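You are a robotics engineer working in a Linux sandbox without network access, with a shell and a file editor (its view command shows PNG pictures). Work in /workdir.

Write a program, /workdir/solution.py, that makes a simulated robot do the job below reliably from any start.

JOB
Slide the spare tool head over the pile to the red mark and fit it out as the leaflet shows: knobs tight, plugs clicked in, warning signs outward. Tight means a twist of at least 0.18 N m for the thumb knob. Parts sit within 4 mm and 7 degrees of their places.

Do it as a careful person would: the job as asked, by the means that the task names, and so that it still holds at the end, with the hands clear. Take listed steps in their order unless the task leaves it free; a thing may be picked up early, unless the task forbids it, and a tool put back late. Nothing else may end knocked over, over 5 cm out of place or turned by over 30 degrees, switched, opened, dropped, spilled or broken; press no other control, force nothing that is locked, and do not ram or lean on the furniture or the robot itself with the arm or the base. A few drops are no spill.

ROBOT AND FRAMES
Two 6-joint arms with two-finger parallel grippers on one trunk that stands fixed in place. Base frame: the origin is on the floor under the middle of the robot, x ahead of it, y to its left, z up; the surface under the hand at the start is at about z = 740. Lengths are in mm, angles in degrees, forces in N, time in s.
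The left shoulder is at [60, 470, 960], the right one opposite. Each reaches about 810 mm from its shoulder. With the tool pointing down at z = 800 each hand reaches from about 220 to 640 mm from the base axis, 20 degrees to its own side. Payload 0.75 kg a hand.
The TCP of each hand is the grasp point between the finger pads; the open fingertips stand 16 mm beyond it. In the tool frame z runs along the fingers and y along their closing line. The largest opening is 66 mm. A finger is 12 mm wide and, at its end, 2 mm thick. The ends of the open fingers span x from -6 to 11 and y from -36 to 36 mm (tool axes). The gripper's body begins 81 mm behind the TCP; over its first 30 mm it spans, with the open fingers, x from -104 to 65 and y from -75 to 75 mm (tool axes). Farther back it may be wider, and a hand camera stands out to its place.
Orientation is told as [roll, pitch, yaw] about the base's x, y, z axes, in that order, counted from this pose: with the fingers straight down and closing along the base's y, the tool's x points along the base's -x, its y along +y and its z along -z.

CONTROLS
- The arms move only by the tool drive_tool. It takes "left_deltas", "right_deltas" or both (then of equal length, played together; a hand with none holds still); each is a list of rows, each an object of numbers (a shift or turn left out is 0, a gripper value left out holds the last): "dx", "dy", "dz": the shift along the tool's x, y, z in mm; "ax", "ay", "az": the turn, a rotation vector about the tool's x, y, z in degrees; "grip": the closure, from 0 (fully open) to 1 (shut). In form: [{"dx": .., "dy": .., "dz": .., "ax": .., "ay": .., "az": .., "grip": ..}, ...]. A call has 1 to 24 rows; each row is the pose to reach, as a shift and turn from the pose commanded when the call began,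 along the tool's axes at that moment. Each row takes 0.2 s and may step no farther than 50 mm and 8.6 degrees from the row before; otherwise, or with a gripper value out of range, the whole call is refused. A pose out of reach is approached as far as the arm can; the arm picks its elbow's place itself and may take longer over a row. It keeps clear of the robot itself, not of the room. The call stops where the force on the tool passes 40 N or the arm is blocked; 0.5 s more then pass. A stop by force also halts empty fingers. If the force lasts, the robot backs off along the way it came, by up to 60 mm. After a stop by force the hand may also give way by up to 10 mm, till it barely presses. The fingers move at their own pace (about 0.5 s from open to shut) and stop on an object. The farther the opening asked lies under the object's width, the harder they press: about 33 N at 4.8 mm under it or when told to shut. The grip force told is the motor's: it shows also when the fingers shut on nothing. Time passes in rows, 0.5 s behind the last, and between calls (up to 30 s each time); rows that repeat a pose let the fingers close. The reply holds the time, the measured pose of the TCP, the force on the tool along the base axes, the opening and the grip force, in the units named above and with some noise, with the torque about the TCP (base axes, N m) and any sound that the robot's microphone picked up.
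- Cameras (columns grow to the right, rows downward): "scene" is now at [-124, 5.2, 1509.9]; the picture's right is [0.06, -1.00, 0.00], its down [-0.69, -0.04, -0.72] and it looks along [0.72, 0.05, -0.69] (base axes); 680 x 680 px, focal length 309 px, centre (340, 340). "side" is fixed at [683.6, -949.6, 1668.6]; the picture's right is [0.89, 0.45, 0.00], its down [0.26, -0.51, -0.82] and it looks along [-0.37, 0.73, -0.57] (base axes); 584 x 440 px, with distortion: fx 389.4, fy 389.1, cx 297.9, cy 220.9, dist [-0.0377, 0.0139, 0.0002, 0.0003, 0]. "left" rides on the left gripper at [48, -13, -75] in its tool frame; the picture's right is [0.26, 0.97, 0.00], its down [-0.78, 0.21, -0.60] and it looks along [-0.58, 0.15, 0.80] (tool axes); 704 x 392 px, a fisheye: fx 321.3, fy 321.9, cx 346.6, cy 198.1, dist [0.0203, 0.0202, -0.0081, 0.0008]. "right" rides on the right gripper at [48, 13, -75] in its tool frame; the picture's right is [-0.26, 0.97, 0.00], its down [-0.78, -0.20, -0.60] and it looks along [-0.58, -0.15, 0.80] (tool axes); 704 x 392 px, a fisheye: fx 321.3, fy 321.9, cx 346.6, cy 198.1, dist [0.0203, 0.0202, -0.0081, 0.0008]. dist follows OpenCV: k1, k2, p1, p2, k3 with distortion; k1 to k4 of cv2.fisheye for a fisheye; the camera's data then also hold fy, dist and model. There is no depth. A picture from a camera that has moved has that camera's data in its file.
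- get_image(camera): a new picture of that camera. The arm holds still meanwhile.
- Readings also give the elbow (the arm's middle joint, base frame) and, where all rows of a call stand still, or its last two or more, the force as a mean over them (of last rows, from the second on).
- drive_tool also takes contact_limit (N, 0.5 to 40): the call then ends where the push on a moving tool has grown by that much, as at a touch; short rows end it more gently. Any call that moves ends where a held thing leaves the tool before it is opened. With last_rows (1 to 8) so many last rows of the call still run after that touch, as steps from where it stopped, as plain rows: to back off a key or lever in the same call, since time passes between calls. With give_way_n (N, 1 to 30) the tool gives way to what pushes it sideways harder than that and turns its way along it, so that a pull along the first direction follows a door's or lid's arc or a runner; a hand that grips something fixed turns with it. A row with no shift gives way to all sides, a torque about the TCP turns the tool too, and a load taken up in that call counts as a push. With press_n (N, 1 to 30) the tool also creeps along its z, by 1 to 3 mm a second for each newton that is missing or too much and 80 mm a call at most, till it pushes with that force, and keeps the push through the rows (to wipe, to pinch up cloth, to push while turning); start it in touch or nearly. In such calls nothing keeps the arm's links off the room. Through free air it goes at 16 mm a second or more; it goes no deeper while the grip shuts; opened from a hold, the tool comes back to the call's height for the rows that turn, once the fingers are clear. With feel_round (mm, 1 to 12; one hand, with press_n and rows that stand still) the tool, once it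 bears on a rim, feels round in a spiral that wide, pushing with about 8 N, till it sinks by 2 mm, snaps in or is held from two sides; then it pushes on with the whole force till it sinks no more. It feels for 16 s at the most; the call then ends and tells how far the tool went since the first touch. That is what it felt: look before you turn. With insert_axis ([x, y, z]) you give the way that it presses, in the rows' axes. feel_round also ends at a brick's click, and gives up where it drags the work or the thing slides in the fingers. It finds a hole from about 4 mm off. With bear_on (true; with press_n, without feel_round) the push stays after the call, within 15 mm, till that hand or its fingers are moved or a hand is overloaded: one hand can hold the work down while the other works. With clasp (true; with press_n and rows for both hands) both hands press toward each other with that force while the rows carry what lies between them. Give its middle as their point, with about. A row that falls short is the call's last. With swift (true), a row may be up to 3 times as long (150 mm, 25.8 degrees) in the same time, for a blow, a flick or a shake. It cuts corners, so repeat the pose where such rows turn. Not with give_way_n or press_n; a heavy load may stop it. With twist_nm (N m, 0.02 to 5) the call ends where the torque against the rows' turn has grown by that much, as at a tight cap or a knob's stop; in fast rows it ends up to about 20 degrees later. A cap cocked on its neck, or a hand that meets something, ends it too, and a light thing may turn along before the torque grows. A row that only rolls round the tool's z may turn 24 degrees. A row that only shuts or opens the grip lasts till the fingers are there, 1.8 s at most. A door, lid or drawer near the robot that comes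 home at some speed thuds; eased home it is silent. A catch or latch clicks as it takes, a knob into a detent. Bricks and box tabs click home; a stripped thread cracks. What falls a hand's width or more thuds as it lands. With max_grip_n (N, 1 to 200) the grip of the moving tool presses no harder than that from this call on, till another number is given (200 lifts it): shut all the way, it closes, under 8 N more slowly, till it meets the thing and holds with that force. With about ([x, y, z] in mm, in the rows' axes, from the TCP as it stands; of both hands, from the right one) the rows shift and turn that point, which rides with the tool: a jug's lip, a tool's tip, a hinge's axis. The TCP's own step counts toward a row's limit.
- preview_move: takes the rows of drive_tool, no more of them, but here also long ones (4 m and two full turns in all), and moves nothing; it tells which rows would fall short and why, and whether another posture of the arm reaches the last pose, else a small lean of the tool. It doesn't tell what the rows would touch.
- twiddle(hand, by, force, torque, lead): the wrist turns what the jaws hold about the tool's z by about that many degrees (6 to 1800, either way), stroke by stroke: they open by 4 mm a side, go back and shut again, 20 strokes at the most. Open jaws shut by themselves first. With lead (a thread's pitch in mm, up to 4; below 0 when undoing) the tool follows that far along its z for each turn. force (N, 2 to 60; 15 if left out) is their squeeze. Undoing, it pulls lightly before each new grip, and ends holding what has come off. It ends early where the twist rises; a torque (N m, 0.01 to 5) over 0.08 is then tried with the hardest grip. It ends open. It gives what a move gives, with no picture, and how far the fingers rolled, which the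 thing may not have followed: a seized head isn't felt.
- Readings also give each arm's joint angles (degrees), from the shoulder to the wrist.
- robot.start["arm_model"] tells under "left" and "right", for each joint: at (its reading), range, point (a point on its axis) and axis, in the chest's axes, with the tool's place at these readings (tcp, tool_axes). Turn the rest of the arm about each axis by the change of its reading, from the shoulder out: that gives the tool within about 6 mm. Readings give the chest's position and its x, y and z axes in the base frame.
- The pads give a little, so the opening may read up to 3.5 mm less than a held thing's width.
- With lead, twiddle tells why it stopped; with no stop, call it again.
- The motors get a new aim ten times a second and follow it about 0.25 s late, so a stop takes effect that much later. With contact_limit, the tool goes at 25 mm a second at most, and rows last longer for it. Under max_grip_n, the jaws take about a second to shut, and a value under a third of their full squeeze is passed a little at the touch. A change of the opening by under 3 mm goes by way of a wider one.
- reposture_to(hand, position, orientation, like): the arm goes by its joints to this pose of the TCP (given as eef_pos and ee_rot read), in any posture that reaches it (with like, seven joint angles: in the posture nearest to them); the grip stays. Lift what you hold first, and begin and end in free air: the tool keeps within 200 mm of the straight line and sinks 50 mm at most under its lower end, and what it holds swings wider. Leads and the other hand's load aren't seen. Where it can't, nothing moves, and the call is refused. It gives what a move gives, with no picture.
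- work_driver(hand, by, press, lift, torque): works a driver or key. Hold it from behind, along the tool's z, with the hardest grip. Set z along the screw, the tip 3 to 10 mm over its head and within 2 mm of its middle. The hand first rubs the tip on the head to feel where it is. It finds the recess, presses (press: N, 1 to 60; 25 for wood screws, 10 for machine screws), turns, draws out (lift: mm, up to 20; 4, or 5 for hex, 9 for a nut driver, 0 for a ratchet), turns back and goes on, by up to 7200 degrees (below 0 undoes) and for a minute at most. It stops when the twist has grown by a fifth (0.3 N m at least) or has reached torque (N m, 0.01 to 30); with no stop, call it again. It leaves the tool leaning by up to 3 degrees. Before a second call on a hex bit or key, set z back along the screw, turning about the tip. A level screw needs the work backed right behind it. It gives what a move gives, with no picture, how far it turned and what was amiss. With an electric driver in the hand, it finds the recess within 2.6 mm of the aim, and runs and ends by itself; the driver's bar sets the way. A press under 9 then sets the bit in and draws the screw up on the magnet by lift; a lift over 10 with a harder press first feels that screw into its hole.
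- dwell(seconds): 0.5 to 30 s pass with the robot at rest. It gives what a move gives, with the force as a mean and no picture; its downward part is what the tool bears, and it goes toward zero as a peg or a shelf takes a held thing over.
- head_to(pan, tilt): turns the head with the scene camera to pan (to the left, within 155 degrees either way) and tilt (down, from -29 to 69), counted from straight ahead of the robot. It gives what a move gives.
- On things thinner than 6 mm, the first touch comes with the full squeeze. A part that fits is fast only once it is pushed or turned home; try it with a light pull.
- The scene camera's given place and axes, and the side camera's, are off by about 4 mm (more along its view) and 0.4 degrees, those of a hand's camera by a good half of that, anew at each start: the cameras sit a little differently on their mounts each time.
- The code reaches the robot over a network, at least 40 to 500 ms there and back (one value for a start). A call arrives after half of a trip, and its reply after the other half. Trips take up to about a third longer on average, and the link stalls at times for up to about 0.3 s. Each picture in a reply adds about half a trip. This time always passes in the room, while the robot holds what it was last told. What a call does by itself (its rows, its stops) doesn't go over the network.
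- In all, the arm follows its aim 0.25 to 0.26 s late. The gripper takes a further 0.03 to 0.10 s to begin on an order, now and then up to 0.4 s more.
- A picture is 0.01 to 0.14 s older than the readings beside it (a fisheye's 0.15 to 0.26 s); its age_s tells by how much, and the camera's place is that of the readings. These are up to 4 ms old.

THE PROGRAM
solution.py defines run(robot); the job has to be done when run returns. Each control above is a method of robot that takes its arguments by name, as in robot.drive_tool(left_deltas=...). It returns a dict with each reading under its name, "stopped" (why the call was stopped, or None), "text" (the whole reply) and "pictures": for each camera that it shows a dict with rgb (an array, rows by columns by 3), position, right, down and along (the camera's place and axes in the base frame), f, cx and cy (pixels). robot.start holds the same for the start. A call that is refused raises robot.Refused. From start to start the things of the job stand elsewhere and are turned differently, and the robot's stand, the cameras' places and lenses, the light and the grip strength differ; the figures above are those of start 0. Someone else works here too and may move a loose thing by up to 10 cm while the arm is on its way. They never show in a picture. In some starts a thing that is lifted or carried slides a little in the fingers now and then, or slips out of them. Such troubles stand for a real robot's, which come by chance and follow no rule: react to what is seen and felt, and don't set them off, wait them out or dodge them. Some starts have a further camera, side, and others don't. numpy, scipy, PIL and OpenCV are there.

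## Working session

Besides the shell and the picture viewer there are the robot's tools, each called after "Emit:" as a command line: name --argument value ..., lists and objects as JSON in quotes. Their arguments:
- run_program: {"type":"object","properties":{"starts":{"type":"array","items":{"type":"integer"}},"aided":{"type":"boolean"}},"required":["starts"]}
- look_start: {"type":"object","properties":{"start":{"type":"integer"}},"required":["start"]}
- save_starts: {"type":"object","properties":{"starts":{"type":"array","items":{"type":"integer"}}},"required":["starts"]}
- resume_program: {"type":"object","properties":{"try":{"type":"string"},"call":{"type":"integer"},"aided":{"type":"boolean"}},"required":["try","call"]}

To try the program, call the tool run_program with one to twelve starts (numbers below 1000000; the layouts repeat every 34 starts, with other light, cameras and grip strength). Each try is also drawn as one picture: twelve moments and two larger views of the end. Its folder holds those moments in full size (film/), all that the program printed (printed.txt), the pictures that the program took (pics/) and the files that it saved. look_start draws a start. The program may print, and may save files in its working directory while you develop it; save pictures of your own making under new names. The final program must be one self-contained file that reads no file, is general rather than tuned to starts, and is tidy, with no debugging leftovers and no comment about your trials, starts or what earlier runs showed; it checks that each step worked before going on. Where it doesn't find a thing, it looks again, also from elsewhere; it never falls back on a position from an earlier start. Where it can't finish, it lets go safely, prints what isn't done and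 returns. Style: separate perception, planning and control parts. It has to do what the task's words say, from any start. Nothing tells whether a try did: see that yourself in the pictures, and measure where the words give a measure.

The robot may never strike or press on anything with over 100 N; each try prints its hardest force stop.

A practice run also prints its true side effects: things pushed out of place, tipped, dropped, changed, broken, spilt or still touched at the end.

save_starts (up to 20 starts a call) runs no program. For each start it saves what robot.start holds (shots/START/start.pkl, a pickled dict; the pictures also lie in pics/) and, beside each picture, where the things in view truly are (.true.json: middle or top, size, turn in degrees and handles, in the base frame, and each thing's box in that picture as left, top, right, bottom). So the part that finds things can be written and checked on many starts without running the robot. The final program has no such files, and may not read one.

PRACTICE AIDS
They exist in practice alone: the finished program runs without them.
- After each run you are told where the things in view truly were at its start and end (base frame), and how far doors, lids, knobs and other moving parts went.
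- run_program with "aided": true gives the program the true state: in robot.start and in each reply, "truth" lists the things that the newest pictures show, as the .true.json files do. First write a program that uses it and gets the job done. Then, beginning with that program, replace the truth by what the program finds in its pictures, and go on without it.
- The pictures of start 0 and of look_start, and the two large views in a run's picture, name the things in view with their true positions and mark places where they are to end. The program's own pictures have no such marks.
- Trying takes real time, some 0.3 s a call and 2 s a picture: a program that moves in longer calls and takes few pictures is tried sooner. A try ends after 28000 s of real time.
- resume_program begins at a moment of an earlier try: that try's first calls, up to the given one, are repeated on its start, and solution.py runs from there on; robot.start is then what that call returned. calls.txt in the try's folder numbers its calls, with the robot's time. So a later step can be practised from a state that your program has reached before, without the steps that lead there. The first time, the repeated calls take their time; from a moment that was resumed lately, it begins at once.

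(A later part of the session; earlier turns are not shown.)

```bash
cd /workdir && cat src/50_planning*
```

```text
# =============================================================================
# Planning: where the hand can hold a part, and how it gets there
# =============================================================================

WAY_OUT = 45.0              # how far the open hand backs away from a part
LIFT = 35.0                 # how far a part is first raised
CRUISE = 245.0              # the tool's height on long ways


def clearance(points, things, enough, floor=0.0):
    """Least distance from the points to the table and the things, up to enough."""
    least = min(enough, points[:, 2].min() - floor)
    low, high = points.min(0), points.max(0)
    for body, where in things:
        reach, middle = max(least, 0.0), where[:3, :3] @ body.middle + where[:3, 3]
        if norm(middle - middle.clip(low, high)) > body.radius + reach:
            continue
        local = (points - where[:3, 3]) @ where[:3, :3]
        near = (np.abs(local - body.middle) < body.half + reach).all(1)
        if near.any():
            least = min(least, body.distance(local[near]).min())
    return least


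class Stance:
    """The hand at a part: its pose, its opening, and the way it comes and goes."""

    def __init__(self, tool, opening, way_out, cost):
        self.tool, self.opening, self.way_out, self.cost = tool, opening, way_out, cost

    @property
    def outside(self):
        return shifted(self.tool, self.way_out)


class Planner:
    """Plans for one arm."""

    def __init__(self, side, calibration, bench):
        self.side, self.calibration, self.bench = side, calibration, bench
        self.linkage = calibration.linkage

    def strain(self, tools, most=1.0):
        return self.linkage.strain(self.calibration.flange(tools), most)

    def room(self, tool, opening, things, load=None):
        """Clearance of the fingers with their load, and that of the palm and the forearm."""
        fingers = finger_skins(opening) if load is None else np.vstack([finger_skins(opening), load])
        frames = self.linkage.frames(self.linkage.joints(self.calibration.flange(tool)))
        forearm = apply(self.calibration.stand, np.linspace(frames[3][:3, 3], frames[5][:3, 3], 12))
        things = things + [self.bench.leaflet, (TRUNK, self.bench.base)]
        return (clearance(apply(tool, fingers), things, 12.0),
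                min(clearance(apply(tool, PALM_SKINS[self.side]), things, 20.0),
                    clearance(forearm, things[:-1], 50.0) - 30))

    def _crowding(self, tools, opening, things):
        """The cost of coming near things at any of these poses."""
        cost = 0.0
        for tool in tools:
            fingers, palm = self.room(tool, opening, things)
            if fingers < 0.5 or palm < 2:
                return np.inf
            cost = max(cost, max(0, 6 - fingers) / 2 + max(0, 14 - palm) / 4 + max(0, 6 - palm) / 2)
        return cost

    def stance(self, tool, width, lift, things, strain):
        """The best opening and way out for a hold at this pose, where the part takes up some width."""
        best = Stance(tool, width, 0 * UP, np.inf)
        held = self._crowding([tool, shifted(tool, lift)], width, things)
        for spare, price in ((16, 0.0), (10, 0.4), (6, 1.2)):
            if held + price + strain >= best.cost:
                break
            for k, way in enumerate((unit(UP - tool[:3, 2]), UP, -tool[:3, 2])):
                tools = np.array([shifted(tool, way * WAY_OUT * share) for share in (0, 0.5, 1)])
                cost = strain + price + 0.05 * k + 0.3 * self.strain(tools[-1])
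                if cost + held < best.cost:
                    cost += max(held, self._crowding(tools, width + spare, things))
                    if cost < best.cost:
                        best = Stance(tool, width + spare, way * WAY_OUT, cost)
        return best

    def _raised(self, tool, height):
        flange = self.calibration.flange(shifted(tool, UP * max(0.0, height - tool[2, 3])))
        return self.calibration.unflange(self.linkage.pulled_in(flange, 8.0))

    def gaze(self, target, aside, lean, distance):
        """A pose, well over the work, in which the camera sees a point beside the fingertips."""
        axes = leaning(heading(target - self.calibration.shoulder) + aside, lean)
        eye, along = self.calibration.seen_mount[:3, 3], self.calibration.seen_mount[:3, 2]
        sight = unit(0.6 * along - 0.4 * unit(eye))
        return self._raised(pose(target - axes @ (eye + sight * distance), axes), 200)

    def can_hover(self, tool):
        return self.strain(tool) < np.inf and min(self.room(tool, OPENING, self.bench.things())) >= 12

    def route(self, start, goal, opening, things, load=None):
        """Poses to pass through, joint by joint, on a clear way to the goal. A load is carried low."""
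        def room(tool):
            sag = min(12.0, 0.15 * min(norm(tool[:3, 3] - end[:3, 3]) for end in (start, goal)))
            return min(self.room(shifted(tool, -sag * UP), opening, things, load))

        def least_room(way):
            joints = self.calibration.joints(np.array([start, *way, goal]))
            legs = [np.linspace(a, b, 2 + int(np.abs(b - a).max() / 1.5)) for a, b in zip(joints, joints[1:])]
            return min(room(self.calibration.tool(q)) for q in np.vstack(legs))

        def between(a, b, share):
            first, last = self.calibration.joints(np.array([a, b]))
            return self.calibration.tool(first + share * (last - first))

        ways, low = [], max(start[2, 3], goal[2, 3])
        if norm(goal[:3, 3] - start[:3, 3]) < 150:
            ways += [[]] + [[self._raised(end, CRUISE)] for end in (goal, start) if load is None]
        for height in [low, low + 25, low + 50, low + 80] * (load is not None) + [CRUISE, CRUISE + 60]:
            up, over = self._raised(start, height), self._raised(goal, height)
            ways += [[between(up, over, share), over] for share in ((0,) if load is None else (0.6, 0.3, 0))]
        enough, rooms = min(room(start), room(goal)) - 1.0, []
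        for way in ways:
            rooms.append(least_room(way))
            if rooms[-1] >= enough:
                break
        if max(rooms) < min(enough, 0.0) - 1.0:
            raise Trouble(f"the {self.side} hand has no clear way")
        return ways[int(np.argmax(rooms))] + [goal]


def askew_grasps(kind):
    """Each grasp also with the pads askew to the part, which gives way as they shut; and by how much."""
    skews = list(itertools.product((0, -10, 10, -20, 20), (0,) if kind.round else (0, -12, 12)))
    tools = [[nudged(tool, np.r_[0, 0, 0, tilt * unit(np.cross(tool[:3, 1], UP)) + twist * UP], site)
              for tilt, twist in skews] for tool, site in zip(kind.grasps, kind.sites)]
    return np.array(tools), np.hypot(*np.transpose(skews))


class Station:
    """A part at one pose, and one arm's best stance there for each of its grasps."""

    def __init__(self, planner, part, where, lift, things, askew=False):
        kind = self.kind = part.kind
        self.planner, self.lift, self.things = planner, lift * UP, things
        self.costs = kind.costs + 2 * part.mishaps[planner.side]
        grasps, skews = askew_grasps(kind) if askew else (kind.grasps[:, None], np.zeros(1))
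        self.tools = (where @ kind.symmetries @ grasps[:, :, None]).reshape(len(grasps), -1, 4, 4)
        self.skews = np.repeat(skews, len(kind.symmetries))
        flat = self.tools.reshape(-1, 4, 4)
        strains = (planner.strain(flat) + planner.strain(pose(self.lift) @ flat)) / 2
        self.strains = np.where(flat[:, 2, 2] < 0.1, strains, np.inf).reshape(len(grasps), -1) + self.skews / 7
        self.floor = self.strains.min(1)        # per grasp, what a stance costs at the least
        self._stances = {}

    def stance(self, grasp):
        if grasp not in self._stances:
            best = Stance(None, 0.0, None, np.inf)
            for i in np.argsort(self.strains[grasp]):
                if self.strains[grasp, i] >= best.cost:
                    break
                width = self.kind.widths[grasp] + 0.22 * self.skews[i]
                stance = self.planner.stance(self.tools[grasp, i], width, self.lift, self.things, self.strains[grasp, i])
                best = min(best, stance, key=lambda s: s.cost)
            self._stances[grasp], self.floor[grasp] = best, best.cost
        return self._stances[grasp]


class Transfer:
    """The cheapest way for one of the arms to bring a part from one pose to another.

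    takes and puts hold a station for each arm. The cost is inf where there is no way.
    """

    def __init__(self, takes, puts):
        self.cost = np.inf
        options = [(take.costs[g] + take.floor[g] + put.floor[g], g, take, put)
                   for take, put in zip(takes, puts) for g in range(len(take.floor))]
        for floor, g, take, put in sorted(options, key=lambda option: option[0]):
            if floor >= self.cost:
                break
            cost = take.costs[g] + put.stance(g).cost
            if cost + take.floor[g] < self.cost and cost + take.stance(g).cost < self.cost:
                self.side, self.grasp = take.planner.side, g
                self.take, self.put = take.stance(g), put.stance(g)
                self.place = self.put.tool @ inverse(take.kind.grasps[g])
                self.cost = cost + self.take.cost

    @staticmethod
    def floor(takes, puts):
        return min((take.costs + take.floor + put.floor).min() for take, put in zip(takes, puts))


def stations(planners, part, where, lift, askew=False):
    things = planners[0].bench.things(part)
    return [Station(planner, part, where, lift, things, askew) for planner in planners]


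def free_spots(bench, part):
    """Clear places on the table, before the robot, where the part can be stood."""
    things = bench.things(part)
    yaws = (0,) if part.kind.round else (0, -40, 40, -90, 90)
    for x, y, yaw in itertools.product(range(-120, -200, -25), range(-320, 321, 40), yaws):
        spot = pose((x, apply(bench.base, (400, y, 0))[1], 0), rot_z(yaw))
        if clearance(apply(spot, part.kind.skin), things, 30.0, floor=-np.inf) >= 30:
            yield spot


def plan_delivery(planners, part, start, seat):
    """The transfers that bring a part from its stations to a seat, if need be by way of the table, and their cost."""
    kind, bench = part.kind, planners[0].bench
    end = stations(planners, part, shifted(bench.seat(kind, seat), kind.short * UP),
                   kind.entry + 11 - kind.short)
    best = [Transfer(start, end)]
    cost = best[0].cost
    if cost > kind.relay + 3:
        spots = [stations(planners, part, spot, LIFT) for spot in free_spots(bench, part)]
        for spot in sorted(spots, key=lambda s: Transfer.floor(start, s) + Transfer.floor(s, end))[:60]:
            if kind.relay + Transfer.floor(start, spot) + Transfer.floor(spot, end) < cost - 0.5:
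                hops = [Transfer(start, spot), Transfer(spot, end)]
                if kind.relay + hops[0].cost + hops[1].cost < cost:
                    best, cost = hops, kind.relay + hops[0].cost + hops[1].cost
    return best, cost


def plan_rest(planner, part, grasp):
    """A spot on the table where the arm can stand the part that it holds, and its stance; or None."""
    spots = sorted(free_spots(planner.bench, part), key=lambda spot: norm(spot[:3, 3] - part.pose[:3, 3]))
    for spot in spots:
        stance = stations([planner], part, spot, LIFT)[0].stance(grasp)
        if stance.cost < 2.5:
            return spot, stance
    return None


def plan_step(planners, kind):
    """Share the loose parts of a kind among its free seats: (part, seat, transfers) of the first."""
    bench = planners[0].bench
    parts, seats = bench.loose(kind), bench.free_seats(kind)
    starts = {part: stations(planners, part, part.pose, LIFT, askew=True) for part in parts}
    plans = {(part, seat): plan_delivery(planners, part, starts[part], seat) for part in parts for seat in seats}

    def cost(pairing):
        return min(plans[pairing][1], 1000.0)

    shares = [list(zip(some, order)) for some in itertools.permutations(parts)
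              for order in itertools.permutations(seats)]
    first = min(min(shares, key=lambda share: sum(map(cost, share))), key=cost, default=None)
    return (*first, plans[first][0]) if first and cost(first) < 1000 else None


def plan_slide(planners, distance):
    """The arm, and its stance, that can move the head's handle by a distance along y."""
    bench = planners[0].bench
    handle, things = Part(GRIP, bench.head), [thing for thing in bench.things() if thing[0] is not HEAD]
    ends = [[Station(planner, handle, shifted(bench.head, HANDLE + (0, y, 3)), 5, things) for planner in planners]
            for y in (0, distance)]
    return Transfer(*ends)


def plan_squaring(planners, separator):
    """The arm, and its stance, that can push a fitted separator's web against the plate."""
    before = stations(planners, Part(WEB, separator.pose), separator.pose, 5)
    return Transfer(before, before)


class Stroke:
    """The longest clockwise sweep that an arm can make about a knob, with its hand at some lean."""

    STEP, OPENING = 8.0, 42.0

    def __init__(self, planner, knob, lean):
        self.side, self.lean = planner.side, lean
        things, grip = planner.bench.things(knob), apply(knob.pose, KNOB_GRIP)
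        ahead = heading(grip - planner.calibration.shoulder)

        def tool(azimuth):
            axes = leaning(ahead + azimuth, lean)
            return pose(grip - axes[:, 2] * PINCH[2], axes)

        def free(azimuth):
            fingers, palm = planner.room(tool(azimuth), self.OPENING, things)
            stretch = planner.linkage.stretch(planner.calibration.flange(tool(azimuth)))
            return planner.strain(tool(azimuth)) < np.inf and stretch < 596 and fingers > 3 and palm > 8

        left, right = (list(itertools.takewhile(free, np.arange(0, end, np.sign(end) * self.STEP)))
                       for end in (155, -155))
        self.tools = np.array([tool(azimuth) for azimuth in left[:0:-1] + right])
        self.sweep = self.STEP * (len(self.tools) - 1)
        self.cost = 360 / self.sweep + lean / 12 if self.sweep > 0 else np.inf


def plan_stroke(planners, knob):
    return min((Stroke(planner, knob, lean) for planner in planners for lean in (0, 12, 18, 24, 32, 40, 48)),
               key=lambda stroke: stroke.cost)


def holding(kind, place, hold, tool):
    """The tool's pose, next to the given one, that puts a held part at a place."""
    if not kind.round:
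        return min((place @ symmetry @ inverse(hold) for symmetry in kind.symmetries),
                   key=lambda option: norm(twist_between(tool, option)[3:]))
    axes = aligning((tool @ hold)[:3, 2], place[:3, 2]) @ tool[:3, :3]
    return pose(place[:3, 3] - axes @ hold[:3, 3], axes)


def centred(hold, kind, grasp):
    """The part's pose in the tool's frame once the shutting fingers have centred it."""
    across = min((symmetry @ kind.grasps[grasp] for symmetry in kind.symmetries),
                 key=lambda tool: norm(turn_vector(hold @ tool)))
    pinch = apply(hold @ across, PINCH)
    twist = np.r_[0, -pinch[1], 0, turn_vector(aligning((hold @ across)[:3, 1], vec(0, 1, 0)))]
    return nudged(hold, twist, pinch)


class Lookouts:
    """The poses from which one arm can overlook the table, and how well each shows each point."""

    def __init__(self, planner, view, points):
        self.planner, self.tools, self.eyes, shown = planner, [], [], []
        bench, mount, view = planner.bench, planner.calibration.seen_mount, copy.copy(view)
        depth = depth_image(view, view.fingers())
        for x, y, z in itertools.product(range(270, 790, 85), range(-560, 561, 112), (250, 330)):
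            eye = apply(bench.base, (x, y, TABLE_TOP + z))
            ahead = heading(eye - planner.calibration.shoulder)
            axes = [leaning(ahead + aside, lean) for aside in range(-90, 91, 30) for lean in (-25, -5, 15, 35)]
            tools = np.array([pose(eye - rotation @ mount[:3, 3], rotation) for rotation in axes])
            tools = tools[planner.strain(tools) < 2.5]
            if len(tools):
                near = ((520 - np.linalg.norm(points - eye, axis=1)) / 200).clip(0, 1)
                near *= ~hidden(eye, points, bench.fixture(), 2.0)
            for tool in tools:
                view.pose = tool @ mount
                pixels = view.project(points)
                shown.append(near * view.shows(pixels, 25) * (sample(depth, pixels)[:, 0] > 1000))
                self.tools.append(tool)
                self.eyes.append(eye)
        self.shown, self.worth = np.array(shown, np.float32), np.ones(len(shown))

    def best(self, wishes):
        """The number and the merit of the pose that shows most of what is wished for."""
        merits = self.shown @ wishes * self.worth
        for number in np.argsort(-merits):
            if self.planner.can_hover(self.tools[number]):
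                return number, merits[number]
            self.worth[number] = 0
        return 0, 0.0

    def forget(self):
        self.worth[:] = 1

    def used(self, number):
        """Later views had better be from elsewhere."""
        self.worth *= np.clip(np.linalg.norm(self.eyes - self.eyes[number], axis=1) / 200, 0.3, 1)
```

```bash
cd /workdir && cat src/70_hand.py src/80_job.py
```

```text
# =============================================================================
# Control: a hand that looks, takes, carries and fits parts
# =============================================================================

SEEN = 0.35                 # the least share of a part's edges that a picture has to bear out
BITING, TIGHT = 0.2, 0.29   # N m that the wrist reads, its own friction included, as a knob seats and once it is tight
SEARCH = [0 * UP] * 2 + [radius * rot_z(angle)[:, 0] for radius, count in ((1.0, 6), (2.0, 9))
                         for angle in np.arange(count) * 360 / count]


class Lost(Trouble):
    """A part is not where it was believed."""

    def __init__(self, part, how):
        super().__init__(f"the {part.kind.name} {how}")
        self.part = part


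class Hand(Arm):
    """An arm with its camera and planner, and the part that it holds.

    A place is given as a function that tells its pose, since seats ride with the head.
    """

    def __init__(self, robot, side, bench):
        super().__init__(robot, side)
        self.bench, self.planner = bench, Planner(side, self.calibration, bench)
        self.part, self.hold = None, None       # the held part and its pose in the tool's frame
        self.grasp, self.held_width = 0, 0.0

    # -- looking and moving about ------------------------------------------------

    def look(self):
        """Take a picture, and learn from the fixture in it where the hand and the head truly are."""
        self._follow()
        view, bench = self.picture(), self.bench
        start, doubt = view.pose, self.calibration.doubt(self.joints)
        view.fit = fit_camera(view, bench.fixture(), bench.part_things(), doubt)
        shift = head_shift(view, bench.head, bench.things()[1:])
        if shift:
            bench.move_head(shift)
            view.pose = start
            view.fit = fit_camera(view, bench.fixture(), bench.part_things(), doubt)
        if view.fit:
            self.calibration.learn(self.joints, view.pose, view.fit.covariance)
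            self.drift = view.pose @ inverse(self.calibration.camera(self.joints))
        return view

    def _follow(self):
        if self.part:
            self.part.pose = self.tool @ self.hold

    def drive(self, aims, **options):
        done = super().drive(aims, **options)
        self._follow()
        if self.part and self.width < self.held_width - min(3.0, 0.6 * self.held_width):
            part, self.part = self.part, None
            raise Lost(part, f"slipped out of the {self.side} hand")
        return done

    def go(self, goal):
        """Travel to a pose by a clear way."""
        if self.adrift:
            self.anchor(self.tool)
        load = apply(self.hold, self.part.kind.skin) if self.part else None
        route = self.planner.route(self.tool, goal, self.width, self.bench.things(self.part), load)
        if norm(goal[:3, 3] - self.tool[:3, 3]) > 60:
            self.drift = np.eye(4)
        if not self.travel(route, pace=25 if self.part else 45):
            raise Trouble(f"the {self.side} hand was stopped on its way")

    @property
    def rest(self):
        return self.bench.base @ pose((330, self.outward * 500, 1060), leaning(self.outward * 5, 10))

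    def park(self):
        if norm(self.tool[:3, 3] - self.rest[:3, 3]) > 40:
            self.go(self.rest)

    def back_off(self, stance):
        """Let go without strain, and draw the open hand away."""
        self.press(0 * UP, 2)
        self.part = None
        self.set_opening(stance.opening)
        self.line(shifted(self.tool, stance.way_out))

    # -- the head ------------------------------------------------------------------

    def slide(self, stance):
        """Take the head's red handle and move it along its rails to the mark."""
        self.set_opening(stance.opening)
        self.go(stance.outside)
        self.look()
        handle = apply(stance.tool, PINCH)
        handle[1] = apply(self.bench.head, HANDLE)[1]
        self.line(shifted(stance.tool, handle - apply(stance.tool, PINCH)))
        self.settle(handle, PINCH, vec(1, 1, 3))
        self.set_opening(0, 20)
        start = apply(self.tool, PINCH)
        self.settle(start + (0, self.bench.head_miss, 0), PINCH, vec(3, 0.4, 3))
        self.bench.move_head((apply(self.tool, PINCH) - start)[1])
        self.back_off(stance)
        self.look()

    # -- taking ----------------------------------------------------------------------

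    def take(self, part, transfer):
        kind, stance = part.kind, transfer.take
        self.set_opening(stance.opening)
        self.go(stance.outside)
        grasp = inverse(part.pose) @ stance.tool
        self._sight(part, 3.0)
        self.line(part.pose @ grasp)
        try:
            self._sight(part, 1.5)
            self.settle(apply(part.pose @ grasp, PINCH), PINCH, vec(0.7, 0.7, 1.2))
            self.set_opening(0, 200)
            if abs(self.width - kind.widths[transfer.grasp]) > 4:
                raise Lost(part, "was missed by the fingers")
        except Trouble:
            self.back_off(stance)
            raise
        before = inverse(self.tool) @ part.pose
        self.part, self.hold = part, centred(before, kind, transfer.grasp)
        self.grasp, self.held_width = transfer.grasp, self.width
        self.glide(LIFT * UP)
        turned = norm(twist_between(before, self.hold)[3:]) > 5
        self.watch_hold(*[before, blend(before, self.hold, 0.5)] * turned)

    def _sight(self, part, doubt):
        where, fit = fit_standing(self.look(), part, self.bench.things(part), doubt)
        if fit.support < SEEN:
            raise Lost(part, "is not where it was")
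        shift = twist_between(part.pose, where) * (1, 1, 0, 0, 0, 1)
        part.pose = nudged(part.pose, shift, part.pose[:3, 3])

    def watch_hold(self, *guesses):
        """See how the part lies between the fingers."""
        view, things = self.look(), self.bench.things(self.part)
        hold, fit = max((fit_held(view, self.part.kind, guess, things) for guess in (self.hold, *guesses)),
                        key=lambda pair: pair[1].support)
        if fit.support > SEEN:
            self.hold = hold
        self._follow()

    # -- putting ---------------------------------------------------------------------

    def bring(self, place, tool, height):
        """Carry the part till it hangs straight, at a height over its place. False if it will not."""
        kind = self.part.kind
        for _ in range(5):
            goal = shifted(holding(kind, place(), self.hold, tool), height * UP)
            miss = twist_between(self.tool, goal)
            if (angle_between(goal[:3, 2], tool[:3, 2]) > 25 or self.planner.strain(goal, 1.1) == np.inf
                    or min(self.planner.room(goal, self.width, self.bench.things(self.part))) < 1):
                return False
            if norm(miss[:3]) > 30:
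                self.go(goal)
            elif norm(miss[3:]) > 1.2:
                self.line(goal)
            else:
                return True
            self.watch_hold()
        return norm(miss[3:]) < 2.5

    def tip_miss(self, place):
        """Where the held part's tip is, from where it is to end."""
        tip = self.part.kind.tip
        return apply(self.tool @ self.hold, tip) - apply(place(), tip)

    def shift_tip(self, place, offset, pace=5):
        self.glide(offset - self.tip_miss(place), apply(self.hold, self.part.kind.tip), pace)

    def settle_tip(self, place, offset, slack=0.35):
        tip = self.part.kind.tip
        self.settle(apply(place(), tip) + offset, apply(self.hold, tip), vec(slack, slack, 1.2))

    def stand(self, spot, stance):
        """Stand the part on the table, as upright as its hold allows."""
        part = self.part
        if not self.bring(lambda: spot, stance.tool, 12):
            self.go(shifted(stance.tool, 20 * UP))
            self.watch_hold()
        for height in (3.0, 1.0):
            lowest = apply(part.pose, part.kind.skin)[:, 2].min()
            self.settle(apply(self.tool, PINCH) + (height - lowest) * UP, PINCH, vec(3, 3, 0.8))
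        self.part = None
        self.set_opening(stance.opening)
        self.back_off(stance)
        part.pose = pose(part.pose[:3, 3] * (1, 1, 0), aligning(part.pose[:3, 2], UP) @ part.pose[:3, :3])

    def put_away(self):
        """Raise the held part clear of the head, and stand it on the table."""
        self.line(shifted(self.tool, np.clip(PLATE_TOP + 25 - self.part.pose[2, 3], 15, 90) * UP))
        self.watch_hold()
        rest = plan_rest(self.planner, self.part, self.grasp)
        if rest is None:
            raise Trouble(f"there is no room to put the {self.part.kind.name} down")
        self.stand(*rest)

    def enter(self, place, stance):
        """Set the part's tip into its hole, or onto its stud. Returns the offset that did it.

        The hold is judged from higher up, where the tip does not merge with the hole's wall.
        """
        kind = self.part.kind
        depth, high = min(5.0, kind.entry - kind.short + 1), kind.entry + 11

        def before():
            return shifted(place() @ kind.slant, kind.lead_in)

        for attempt, aside in enumerate(SEARCH):
            if attempt:
                self.shift_tip(place, high * UP + kind.lead_in + aside)
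                self.watch_hold()
            if not self.bring(before, stance.tool, high):
                raise Trouble(f"the {kind.name} has slid too far in the fingers")
            over = (kind.entry + 3) * UP + aside
            self.settle_tip(place, over)
            self.look()
            self.settle_tip(place, over)
            self.shift_tip(place, (kind.entry - depth) * UP + aside, pace=2.5)
            self.watch_hold()
            if self.tip_miss(place)[2] < kind.entry - depth / 2:
                return self.tip_miss(place) * (1, 1, 0)
            self.shift_tip(place, over + UP)
        raise Trouble(f"the {kind.name} did not go in")

    def fit(self, seat, stance):
        """Put the held part into one of its seats on the head, and let it go."""
        part, kind = self.part, self.part.kind

        def place():
            return self.bench.seat(kind, seat)

        for _ in range(3):
            self.clicked = False
            aside = self.enter(place, stance)
            if self._push_home(place, aside):
                self.back_off(stance)
                part.pose, part.seat, part.fast = shifted(place(), THREAD * UP * (kind is KNOB)), seat, self.clicked
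                return
            self.shift_tip(place, (kind.entry + 11) * UP + aside)
            self.watch_hold()
        raise Trouble(f"the {kind.name} did not go home")

    def _push_home(self, place, aside):
        """Lower the part that has entered. True once it has clicked in, or is deep enough to be let go."""
        kind = self.part.kind
        while self.tip_miss(place)[2] > kind.short + 1.5 and not self.clicked:
            height = self.tip_miss(place)[2]
            self.shift_tip(place, max(kind.short, height - 15) * UP + aside)
            if self.tip_miss(place)[2] > height - 1:
                break
        if not kind.clicks:
            return self.tip_miss(place)[2] < kind.short + 4
        for force in (6, 12, 18, 24):
            if not self.clicked:
                self.press(-force * UP)
        return self.clicked

    def square(self, separator, stance):
        """Push a separator's web flat against the plate's edge, which turns it straight."""
        self.set_opening(2)
        self.go(stance.outside)
        self.look()
        self.line(stance.tool)
        self.settle(apply(stance.tool, PINCH), PINCH, vec(2, 1, 1.5))
        x, _, z = apply(inverse(separator.pose) @ self.tool, finger_skins(self.width)).T
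        self.glide(vec(WEB_FLUSH - x[z < SEPARATOR.height].max(), 0, 0), pace=2.5)
        self.press(vec(3, 0, 0))
        self.line(stance.tool)
        self.line(stance.outside)

    # -- tightening ------------------------------------------------------------------

    def tighten(self, knob, stroke):
        """Turn a knob down its stud, stroke by stroke, till it takes the twist."""
        planned, middle = knob.pose[:3, 3].copy(), len(stroke.tools) // 2

        def path():
            return pose(knob.pose[:3, 3] - planned) @ stroke.tools

        self.set_opening(stroke.OPENING)
        self.go(shifted(path()[middle], 25 * UP))
        self.look()
        self.line(path()[middle])
        try:
            self.travel(path()[middle::-1], swift=True)
            for _ in range(3 + int(3000 / stroke.sweep)):
                self._sight_knob(knob)
                knob.fast = self._stroke(knob, path(), stroke)
                self.set_opening(stroke.OPENING)
                if knob.fast:
                    return
                self.travel(path()[::-1], swift=True)
            raise Trouble("a thumb knob did not come tight")
        finally:
            self.set_opening(stroke.OPENING)
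            self.line(shifted(self.tool, 30 * UP))

    def _sight_knob(self, knob):
        where, fit = fit_seated(self.look(), knob, self.bench.things(knob))
        height = where[2, 3] - self.bench.seat(KNOB, knob.seat)[2, 3]
        if fit.support > SEEN and -1.5 < height < THREAD + 3:
            knob.pose[2, 3] = where[2, 3]

    def _stroke(self, knob, tools, stroke):
        """Grip the knob and turn it along the poses. True once the twist is that of a tight knob."""
        axis = PINCH * (0, 0, 1)
        self.settle(apply(tools[0], axis), axis, vec(0.6, 0.6, 1.2))
        self.set_opening(0, 200)
        if abs(self.width - KNOB.widths[0]) > 4.5:
            raise Lost(knob, "is not on its stud")
        room = max(0.0, knob.pose[2, 3] - self.bench.seat(KNOB, knob.seat)[2, 3])
        sinks = np.minimum(np.arange(len(tools)) * stroke.STEP / 360 * KNOB_PITCH, room)
        knob.pose[2, 3] -= sinks[-1]
        helix = [shifted(tool, -sink * UP) for tool, sink in zip(tools, sinks)]
        twists, done = [], 1
        while done < len(helix):
            count = 1 if twists else 3 if room - sinks[done] < 1.3 else 16
            self.travel(helix[done:done + count], force=-2 * UP)
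            done += count
            twists = twists + [self.twist] if self.twist > BITING and room < 3.5 else []
            if len(twists) > 1 and np.mean(twists[-2:]) > TIGHT + 0.06 or len(twists) > 3 and np.mean(twists) > TIGHT:
                return True
        return False


# =============================================================================
# Control: the job
# =============================================================================

class Job:
    """Goes through the leaflet's steps with both hands, one hand at a time."""

    # For a hand's calibration: a point of the head (y outward), azimuth aside, lean and distance.
    GAZES = [((0, 0, 100), 0, 5, 260), ((-20, 90, 100), 35, 0, 220), ((0, -40, 100), -35, 20, 200),
             ((-20, 60, 100), -40, -10, 240), ((10, 0, 100), 40, 25, 170), ((-30, 40, 100), 0, -5, 170)]

    def __init__(self, robot):
        self.bench = Bench(np.eye(4))
        self.hands = {side: Hand(robot, side, self.bench) for side in SIDES}
        self.planners = [hand.planner for hand in self.hands.values()]
        self.busy = None            # the hand that is away from its rest
        self.lookouts, self.cells = {}, None

    def use(self, side):
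        hand = self.hands[side]
        if self.busy not in (None, hand):
            self.busy.park()
        self.busy = hand
        return hand

    # -- finding things --------------------------------------------------------------

    def locate(self):
        """Find the fixture; from then on all poses are in its frame."""
        for hand in self.hands.values():
            hand.anchor(hand.rest)
        for yaw, side in itertools.product((0, -15, 15), self.hands):
            hand = self.hands[side]
            for y, azimuth in ((250, -35), (150, -35), (300, -10), (150, 0), (50, -30)):
                hand.calibration.start_from(np.eye(4))
                hand.travel([pose((380, hand.outward * y, 1040), leaning(hand.outward * azimuth, 0))])
                if find_fixture(hand.picture(), hand.calibration, hand.joints, yaw):
                    self.bench.base, self.busy = hand.calibration.stand, hand
                    return
            hand.calibration.start_from(np.eye(4))
            hand.travel([hand.rest])
        raise Trouble("the spare tool head was not found")

    def calibrate(self, hand):
        """Look at the head from several sides, to learn the arm's errors. Returns the views."""
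        views, calibration = [], hand.calibration
        for target, aside, lean, distance in self.GAZES:
            for more in (0, 10, 20):
                tool = hand.planner.gaze(vec(*target) * (1, hand.outward, 1), aside * hand.outward,
                                         lean + more, distance)
                if hand.planner.can_hover(tool):
                    hand.go(tool)
                    views.append(hand.look())
                    hand.drift = np.eye(4)
                    break
        if sum(view.fit is not None for view in views) < 3:
            raise Trouble(f"the {hand.side} camera did not make out the head")
        calibration.seen_mount = calibration.mount
        for _ in range(2):
            for view in views:
                view.mount = calibration.seen_mount
            changes = [twist_between(calibration.mount, fit_mount(view)[0]) for view in views]
            calibration.seen_mount = nudged(calibration.mount, np.median(changes, 0), calibration.mount[:3, 3])
        self.bench.base = calibration.stand
        self.lookouts[hand.side] = Lookouts(hand.planner, views[-1], self.cells)
        return views

    def overlook(self, side, wishes):
        """Take the view that shows most of the wished cells, and lessen the wishes by it."""
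        lookouts = self.lookouts[side]
        number, _ = lookouts.best(wishes)
        hand = self.use(side)
        hand.set_opening(OPENING)
        hand.go(lookouts.tools[number])
        lookouts.used(number)
        wishes *= 1 - 0.6 * lookouts.shown[number]
        return hand.look()

    def survey(self):
        """Calibrate each hand, overlook the table with it, and find the leaflet and all parts."""
        cells = self.bench.ground(25).reshape(-1, 3) + 20 * UP
        self.cells = cells[(apply(inverse(self.bench.base), cells)[:, 0] < 810)
                           & (LEAFLET.distance(cells - (220, -80, 0)) > 0)]
        survey, wishes = Survey(self.bench), np.ones(len(self.cells), np.float32)
        for side in sorted(SIDES, key=lambda side: side != self.busy.side):
            if self.hands[side] is not self.busy:
                self.hands[side].calibration.start_from(self.bench.base)
            for view in self.calibrate(self.use(side)):
                survey.add(view)
            for _ in range(7):
                survey.add(self.overlook(side, wishes))
        leaflet = survey.leaflet()
        if leaflet is not None:
            self.bench.leaflet = LEAFLET, leaflet
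        self.search(survey, wishes)

    def search(self, survey, wishes):
        """Find the parts that are missing, with more and more views."""
        bench = self.bench
        for round_ in range(7):
            for lying, kind in itertools.product((False, True) if round_ else (False,), KINDS[::-1]):
                if survey.views and bench.missing(kind):
                    known = bench.things() + [bench.leaflet]
                    bench.parts += [Part(kind, where) for where in survey.find(kind, bench.missing(kind), known, lying)]
            if not any(map(bench.missing, KINDS)):
                return
            side = max(SIDES, key=lambda side: self.lookouts[side].best(wishes)[1] * (1.3 if side == self.busy.side else 1))
            for _ in range(3):
                survey.add(self.overlook(side, wishes))

    def search_again(self, part):
        """Forget where a part was, and look for it, first of all near there."""
        self.bench.parts.remove(part)
        for lookouts in self.lookouts.values():
            lookouts.forget()
        distances = np.linalg.norm((self.cells - part.middle)[:, :2], axis=1)
        known = list(self.bench.parts)
        self.search(Survey(self.bench), np.float32(0.02 + np.exp(-0.5 * (distances / 90) ** 2)))
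        for found in self.bench.parts:
            if found not in known and found.kind is part.kind:
                found.mishaps = part.mishaps

    # -- checking --------------------------------------------------------------------

    def gazes(self, target):
        """Views of a point of the head from the front, with the nearer hand."""
        side = min(SIDES, key=lambda side: norm(self.hands[side].calibration.shoulder - target))
        hand = self.use(side)
        hand.set_opening(OPENING)
        ahead = heading(target - hand.calibration.shoulder)
        for aside, lean in ((-ahead, 25), (0, 15), (-ahead / 2, 35), (-1.5 * ahead, 15)):
            tool = hand.planner.gaze(target, aside, lean, 190)
            if hand.planner.can_hover(tool):
                hand.go(tool)
                yield hand.look()

    def check(self, part, hand=None):
        """See that a part sits in its seat, and return its twist from there.

        A hand that is there already looks first. A part that sits badly counts as loose again.
        """
        tip, seen = pose(part.kind.tip), (SEEN, None)
        for view in itertools.chain([hand.look()] if hand else [], self.gazes(part.middle)):
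            where, fit = fit_seated(view, part, self.bench.things(part))
            if fit.support > SEEN and fit.count > 40:
                miss = twist_between(part.pose @ tip, where @ tip)
                if norm(miss[:3]) < 2.8 and norm(miss[3:5]) < 6:
                    return miss
                seen = max(seen, (fit.support, where), key=lambda pair: pair[0])
        if seen[1] is None:
            raise Lost(part, "is not in its seat")
        part.pose, part.seat, part.fast = seen[1], None, False
        raise Trouble(f"the {part.kind.name} sits badly")

    def square(self, separator, skew):
        for _ in range(3):
            transfer = plan_squaring(self.planners, separator)
            if abs(skew) < 2.5 or transfer.cost == np.inf:
                return
            hand = self.use(transfer.side)
            hand.square(separator, transfer.take)
            skew = self.check(separator, hand)[5]

    # -- the steps -------------------------------------------------------------------

    def slide_head(self, slack):
        for _ in range(4):
            if abs(self.bench.head_miss) <= slack:
                return
            transfer = plan_slide(self.planners, self.bench.head_miss)
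            if transfer.cost == np.inf:
                break
            self.use(transfer.side).slide(transfer.take)
        raise Trouble("the head does not stand at the mark")

    def move(self, part, seat, transfers):
        """Make the first of the transfers: into the seat, or else onto the table."""
        transfer = transfers[0]
        hand = self.use(transfer.side)
        try:
            hand.take(part, transfer)
            if len(transfers) > 1:
                return hand.stand(transfer.place, transfer.put)
            hand.fit(seat, transfer.put)
            miss = self.check(part, hand)
            if part.kind is SEPARATOR:
                self.square(part, miss[5])
        except Trouble:
            part.mishaps[hand.side][transfer.grasp] += 1
            raise

    def advance(self, kind):
        """Do the next thing for the parts of a kind. False when there is nothing more to be done."""
        if self.busy.part:
            self.busy.put_away()
        slack = [part for part in self.bench.parts if part.kind is KNOB and part.seat is not None and not part.fast]
        if slack:
            stroke = plan_stroke(self.planners, slack[0])
            if stroke.cost == np.inf:
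                return False
            self.use(stroke.side).tighten(slack[0], stroke)
            return True
        self.slide_head(2.5)
        plan = plan_step(self.planners, kind)
        if plan:
            self.move(*plan)
        return plan is not None

    def fit_all(self, kind):
        troubles = 0
        while troubles < 8:
            try:
                if not self.advance(kind):
                    return
            except Trouble as trouble:
                print(f"Trying again: {trouble}.")
                troubles += 1
                if isinstance(trouble, Lost):
                    self.search_again(trouble.part)

    def undone(self, kinds=KINDS):
        """What is still to be done, in words."""
        left = [f"{len(self.bench.free_seats(kind))} x {kind.name} not fitted"
                for kind in kinds if self.bench.free_seats(kind)]
        return left + [f"a {part.kind.name} is not fast" for part in self.bench.parts
                       if part.kind in kinds and part.seat is not None and not part.fast
                       and (part.kind is KNOB or part.kind.clicks)]

    def work(self):
        self.locate()
        self.survey()
        self.slide_head(1.5)
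        for step in STEPS:
            for kind in step:
                self.fit_all(kind)
            if self.undone(step):
                return
        self.slide_head(1.8)


def run(robot):
    job = Job(robot)
    try:
        job.work()
    except (Trouble, robot.Refused) as trouble:
        print(f"Stopped: {trouble}.")
    if job.busy:
        job.busy.park()
    undone = job.undone()
    print("Not done: " + "; ".join(undone) + "." if undone else "The head stands at the mark and is fitted out.")
```

```bash
cd /workdir && cat src/24_parts.py src/30_bench.py src/22_fixture.py
```

```text
class Kind:
    """A sort of part. Its frame has the origin at its foot and z along its upright axis."""

    def __init__(self, name, body, seats, entry, grasps, folds, tint=None, bulk=(0, 0, 0), sides=((1, 0, 0),),
                 short=0.0, relay=3.0, tip=0.0, lead_in=0.0, slant=0.0, clicks=False, slots=()):
        self.name, self.body, self.skin = name, body, body.skin(5.0)
        self.tint, self.bulk = tint, vec(*bulk)         # its colour, and the point where most of that is
        self.rests = [np.eye(4)] + [self._lying(vec(*side)) for side in sides]
        self.seats = [pose(seat) for seat in seats]     # its places on the head
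        self.entry = entry          # height over its place at which it is just clear
        self.tip = tip * UP         # the point that meets the hole or the stud
        self.lead_in = vec(-lead_in, 0, 0)      # where it comes down, before its place
        self.slant = nudged(np.eye(4), vec(0, 0, 0, 0, slant, 0), self.tip)     # as it is held on its way in
        self.short = short          # height over its place at which it may be let go
        self.clicks = clicks
        self.slots = [pose(slot) for slot in slots]     # where the rack holds it
        self.relay = relay          # the cost of standing it on the table on its way
        self.grasps, self.sites, self.widths, self.costs = map(np.array, zip(*grasps))
        self.symmetries = np.array([pose(rotation=rot_z(360 * i / folds)) for i in range(folds)])
        self.round = folds > 2
        self.height = body.corners[:, 2].max()
        self.middle = body.middle

    def _lying(self, side):
        """Its pose on a table when it has fallen toward one side."""
        planes = ConvexHull(self.skin).equations
        facing = planes[planes[:, :3] @ side > 0.1]
        reach = -(facing[:, :3] @ self.skin.mean(0) + facing[:, 3]) / (facing[:, :3] @ side)
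        *normal, offset = facing[reach.argmin()]
        return pose(-offset * UP, aligning(vec(*normal), -UP))


def pinches(site, width, azimuth=0, leans=range(-60, 91, 10), best=20, back=0.0, cost=0.0):
    """Grasps of a site on a part, as (tool pose, site, width, cost). back draws the hand back along its fingers."""
    grasps = []
    for lean in leans:
        axes = leaning(azimuth, lean)
        price = cost + back / 4 + abs(lean - best) / 40 + max(0, lean - 45) / 15 + (lean < 0)
        grasps.append((pose(site - axes @ (PINCH + back * UP), axes), site, width, price))
    return grasps


def top_pinches(height, top, width, **options):
    """Grasps of a part's top end: a deep one, and for want of room some with the fingertips alone."""
    return [grasp for z, back, cost in ((height, 0, 0), (height, 5, 0), (top - 4, 3.5, 1), (top - 3, 5.5, 2))
            for grasp in pinches(z * UP, width, back=back, cost=cost, **options)]


# Colours against the table's, as log ratios (lightness, red, yellow): the mean and the spread.
BLACK, DARK = vec((-1.1, 0, -0.13), (0.3, 0.12, 0.2)), vec((-0.7, -0.07, -0.27), (0.3, 0.12, 0.15))
BRASS, YELLOW = vec((-0.55, 0.17, 0.52), (0.25, 0.09, 0.2)), vec((-0.1, 0.04, 0.9), (0.3, 0.1, 0.35))
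BLUE, PALE = vec((-0.45, -0.32, -0.72), (0.35, 0.17, 0.27)), vec((-0.2, -0.05, -0.22), (0.3, 0.08, 0.1))


def pair(x, y, z):
    return [(x, -y, z), (x, y, z)]


def make_sucker(name, cup, shank, flange, grip, colours, tint, place):
    shell, band, rubber = colours
    body = Body(2.0).lathe([
        (cup, 0, rubber), (cup, 0.9, rubber), (4, 5.7, "brass"), (4, 12.5, shell),
        (shank - 4.25, 12.5, shell), (shank, 17.6, shell), (shank, 46.8, shell), (flange, 46.8, shell),
        (flange, 49.9, shell), (flange - 0.75, 50.6, shell), (grip, 50.6, shell), (grip, 63.9, band),
        (grip, 69, shell), (grip, 71.6, shell), (grip - 1, 72.9, shell), (4.1, 73.4, "brass")])
    return Kind(name, body, pair(*place, PLATE_TOP - 46.8), 46.8, top_pinches(63, 72.5, 2 * grip), 36,
                tint, (0, 0, 44))


def make_plug(name, stem, radius, spot, colour, tint, places):
    top = stem + 22.4
    body = Body(1.5).lathe([
        (2.6, 0, "bronze"), (3.9, 2.3, "bronze"), (3.9, stem, colour), (radius, stem, colour),
        (radius, top - 1.75, colour), (radius - 1.1, top, colour), (spot, top + 0.35, "dark")])
    return Kind(name, body, [vec(*place) - stem * UP for place in places], stem,
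                top_pinches(stem + 14, top - 1, 2 * radius), 36, tint, (0, 0, stem + 10), relay=8, clicks=True)


KNOB_GRIP, KNOB_PITCH, THREAD = vec(0, 0, 22), 1.0, 6.4     # THREAD: its way from first bite to seat


def make_knob():
    body = Body(1.5).lathe([(10, 0, "dark"), (10, 4.2, "dark"), (7.5, 4.2, "dark"), (7.5, 15.2, "dark"),
                            (15, 15.2, "dark"), (15, 25.7, "dark"), (13, 28.3, "lid")])
    return Kind("thumb knob", body, pair(-58.1, 86, PLATE_TOP + 3.2), STUD_TOP - PLATE_TOP - 3.2,
                top_pinches(KNOB_GRIP[2], 26.5, 30, best=10), 36, DARK, (0, 0, 19), short=THREAD)


def make_separator():
    body = Body(2.5)
    for xs, zs in (((-16.2, 10.9), (65.1, 68.6)), ((-16.2, -13.1), (7.1, 65.1)), ((-44.7, -13.1), (5, 7.1))):
        body.box(xs, (-11.85, 11.85), zs, edges=False)
    body.strip([(10.9, 65.1), (10.9, 68.6), (-16.2, 68.6), (-16.2, 7.1), (-44.7, 7.1), (-44.7, 5),
                (-13.1, 5), (-13.1, 65.1)], 11.85).circle(0, 0, 68.6, 3.9)
    body.box((-44.3, -9.6), (-13, 13), (0, 5)).lathe([(9.4, 8.6, "dark"), (9.4, 15.8, "dark")], -34, 0)
    body.lines([(-16.3, y, z) for y, z in ((3.1, 22.2), (3.1, 54.8), (-3.1, 54.8), (-3.1, 22.2))], True)
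    grasps = pinches(vec(-15, 0, 68), 24, best=25) + pinches(vec(-12, 0, 70), 24, 180, best=0, cost=1)
    for x, azimuth in itertools.product((-14, -4, 5), (0, 180)):
        grasps += pinches(vec(x, 0, 66.5), 24, azimuth, back=4.5, cost=1.5 + (x + 14) / 20)
    for (y, back), azimuth in itertools.product(((0, 0), (0, 4.5), (-7, 4.5), (7, 4.5)), (90, -90)):
        grasps += pinches(vec(-2.6, y, 67), 27, azimuth, back=back, cost=1.5 + abs(y) / 7)
    return Kind("sheet separator", body, pair(-58.1, 86, PLATE_TOP - 65.3), STUD_TOP - PLATE_TOP,
                grasps, 1, YELLOW, (-10, 0, 60), [(1, 0, 0), (-1, 0, 0), (0, 1, 0), (0, -1, 0)],
                short=9.5, tip=65.3, lead_in=14, slant=2.5)


def make_guide():
    body = Body(2.5).box((-8.6, 8.6), (-12.6, 12.6), (52.1, 73.1))
    body.box((-3.75, 3.75), (-9.6, 9.6), (0, 52.1))
    grasps = top_pinches(66, 72, 25.5) + top_pinches(66, 72, 17.5, azimuth=90)
    return Kind("rear guide", body, pair(-16, 123, PLATE_TOP - 52.1), 52.1, grasps, 2,
                DARK, (0, 0, 61), [(1, 0, 0), (0, 1, 0)], short=4, relay=8, slots=[(5, -310, 0), (5, -400, 0)])


def make_guard():
    body = Body(3.0).box((-1.9, 1.9), (-44.9, 44.9), (0, 47))
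    for side in (1, -1):
        body.lines([(-2, side * y, z) for y, z in
                    ((6.1, 15.4), (32.1, 15.4), (32.1, 42.9), (6.1, 42.9))], True)
    grasps = [grasp for azimuth in (90, -90) for y in (0, -20, 20) for grasp in
              pinches(vec(0, y, 43), 4, azimuth, cost=abs(y) / 20)]
    return Kind("sucker guard", body, [(-36, 0, PLATE_TOP)], 13.9, grasps, 1, DARK, (0, 0, 30),
                slots=[(75, -355, 0)])


SEPARATOR, KNOB, GUIDE, GUARD = make_separator(), make_knob(), make_guide(), make_guard()
FORWARDER = make_sucker("forwarding sucker", 12, 12.5, 17, 11.7, ("pale", "green", "green"), PALE, (-8, 74))
LIFTER = make_sucker("lifting sucker", 9, 9.45, 14, 8.65, ("dark", "dark", "dark"), BLACK, (-10, 24))
VALVE = make_plug("vacuum valve", 19.4, 12.1, 7.4, "blue", BLUE, [(46, -30, CARRIAGE_TOP)])
NOZZLE = make_plug("blower nozzle", 23.7, 8.05, 4.9, "brass", BRASS, pair(-58, 22, PLATE_TOP))

# Things that the hand works on and does not carry: the head's handle, and the front of a fitted separator.
GRIP = Kind("red handle", Body(3).lathe([(12, -15, "red"), (12, 12, "red")]), [], 0, pinches(0 * UP, 24), 36)
WEB = Kind("web", SEPARATOR.body, [], 0, pinches(vec(-32, 0, 63), 0, leans=range(20, 61, 10), best=30), 1)
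WEB_FLUSH = -15.0           # the x of a separator's front when its web lies against the head's plate

# The leaflet's steps after the slide, in its order.
STEPS = [[SEPARATOR], [KNOB], [LIFTER, FORWARDER], [VALVE, NOZZLE], [GUARD, GUIDE]]
KINDS = sum(STEPS, [])


class Part:
    """One part, with the best belief of its pose."""

    def __init__(self, kind, where):
        self.kind, self.pose = kind, where
        self.seat = None            # the number of its place, once it is fitted
        self.fast = False           # whether it has clicked in, or been turned tight
        self.mishaps = {side: np.zeros(len(kind.grasps)) for side in SIDES}     # by hand and grasp

    @property
    def thing(self):
        return self.kind.body, self.pose

    @property
    def middle(self):
        return apply(self.pose, self.kind.middle)

    @property
    def shows_yaw(self):
        return bool(not self.kind.round or self.pose[2, 2] < 0.9)


class Bench:
    """What is known of the work, in the fixture's frame. A thing is a (body, pose)."""

    def __init__(self, base):
        self.base = base            # the robot's base
        self.head = np.eye(4)
        self.leaflet = LEAFLET_ROOM, np.eye(4)
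        self.parts = []

    def fixture(self):
        return [(HEAD, self.head), (FRAME, np.eye(4)), (RACKS, np.eye(4))]

    def part_things(self, *but):
        return [part.thing for part in self.parts if part not in but]

    def things(self, *but):
        return self.fixture() + self.part_things(*but)

    def grounded(self, points):
        """The points, moved onto what a loose part can rest on there: the table, the racks and the like."""
        points = points * (1, 1, 0)
        for body, where in self.fixture():
            for corners in body.hull_corners[:2]:
                low, high = apply(where, [corners.min(0), corners.max(0)])
                points[((points > low) & (points < high))[..., :2].all(-1) & (points[..., 2] < high[2]), 2] = high[2]
        return points

    def ground(self, spacing):
        x, y = np.meshgrid(np.arange(*TABLE_XS, spacing), np.arange(*TABLE_YS, spacing), indexing="ij")
        return self.grounded(np.stack([x, y, 0.0 * x], -1))

    def move_head(self, distance):
        """The head has moved along its rails, and the fitted parts with it."""
        self.head = shifted(self.head, (0, distance, 0))
        for part in self.parts:
            if part.seat is not None:
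                part.pose = shifted(part.pose, (0, distance, 0))

    @property
    def head_miss(self):
        """What the head has to move along y to stand at the mark."""
        return -TRAVEL - self.head[1, 3]

    def seat(self, kind, number):
        return self.head @ kind.seats[number]

    def loose(self, kind):
        return [part for part in self.parts if part.kind is kind and part.seat is None]

    def missing(self, kind):
        return len(kind.seats) - sum(part.kind is kind for part in self.parts)

    def free_seats(self, kind):
        taken = [part.seat for part in self.parts if part.kind is kind]
        return [number for number in range(len(kind.seats)) if number not in taken]


# The fixture, about the table point under the head. The frame and the racks are
# given about the head's first place, with x ahead and y to the left.
TRAVEL = 40.0                   # of the head, toward -y, from its first place to the mark
PLATE_TOP, CARRIAGE_TOP, STUD_TOP = 100.0, 111.9, 115.0
HANDLE = vec(46, 30, 138)


def make_head():
    head = Body(4.0)
    head.box((-70, 15.9), (-140, 140), (86, PLATE_TOP))
    head.box((16, 78.8), (-54.9, 54.9), (86, CARRIAGE_TOP), edges=False)
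    head.rectangle((16, 78.8), (-54.9, 54.9), CARRIAGE_TOP).circle(46, -30, CARRIAGE_TOP, 4.3)
    head.lines([(70.3, 4, 114.6), (84.8, 0, 114.6), (70.3, -4, 114.6)], True)
    head.lathe([(7, CARRIAGE_TOP, "steel"), (7, 122.2, "steel"), (10.1, 122.2, "red"), (11.9, 126.3, "red"),
                (11.9, 147.6, "red"), (8.9, 152.2, "red")], *HANDLE[:2])
    for side in (1, -1):
        for x, y, radius in ((-8, 74, 13.4), (-10, 24, 10.4), (-58, 22, 4.3)):
            head.circle(x, side * y, PLATE_TOP, radius)
        head.rectangle((-20.9, -11.1), (side * 112.1, side * 133.9), PLATE_TOP)
        head.lathe([(2.4, PLATE_TOP, "steel"), (2.4, STUD_TOP, "steel")], -58.1, side * 86)
        clip = [(-36 + x, side * y) for x, y in ((-7.4, 38.2), (-2.8, 38.2), (-2.8, 46.3), (2.8, 46.3),
                                                 (2.8, 38.2), (7.4, 38.2), (7.4, 50.9), (-7.4, 50.9))]
        for a, b in ((0, 2), (3, 5), (7, 3), (2, 6)):
            head.box(*zip(clip[a], clip[b]), (PLATE_TOP, 113.9), edges=False)
        for z in (PLATE_TOP, 113.9):
            head.lines([(*corner, z) for corner in clip], True)
        for corner in clip:
            head.lines([(*corner, PLATE_TOP), (*corner, 113.9)])
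    return head


def make_frame():
    frame, middle = Body(9.0), -TRAVEL / 2

    def across(half):
        return middle - half, middle + half

    frame.box((-89.5, 95.5), across(204), (0, 9.8))
    frame.box((-64.9, 50.6), across(170), (9.8, 45.6))
    frame.box((78.3, 100.3), across(198.1), (108, 112.6))
    for side in (1, -1):
        frame.box((18.8, 99.3), (middle + side * 182.7, middle + side * 197.3), (9.8, 107.2))
    for x in (31, 62):
        frame.box((x - 5, x + 5), across(182), (91, 101), edges=False)
    frame.step = 4.0
    return frame.lines([(99.5, 9 - TRAVEL, 112.8), (83.3, -TRAVEL, 112.8), (99.5, -9 - TRAVEL, 112.8)])


def make_racks():
    racks = Body(9.0)
    racks.box((-20, 100), (-440.2, -270.2), (0, 15.5))
    racks.box((-130.2, 89.4), (230.2, 400.4), (0, 27.7))
    return racks


HEAD, FRAME, RACKS = make_head(), make_frame(), make_racks()

# The leaflet leans back on a prop. Till it has been seen, the hands keep out of all its room.
LEAFLET = Body(9.0).hull(vec(*[(x, y, z) for y in (-210, 210) for x, z in ((0, 0), (132, 265), (136, 0))]))
LEAFLET.lines([(0, -210, 0), (0, 210, 0), (132, 210, 265), (132, -210, 265)], True)
LEAFLET_ROOM = Body(10.0).hull(vec(*[(x, y, z) for y in (-370, 190)
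                                     for x, z in ((110, 0), (240, 270), (430, 270), (430, 0))]))

TABLE_XS, TABLE_YS = (-240, 300), (-570, 555)       # the part of the table that is searched

# In the base frame: the robot's trunk, and the table's height.
TRUNK = Body(10.0).box((-200, 125), (-650, 650), (840, 925), edges=False)
TRUNK.box((-200, 200), (-160, 160), (0, 880), edges=False)
TABLE_TOP = 740.0
```

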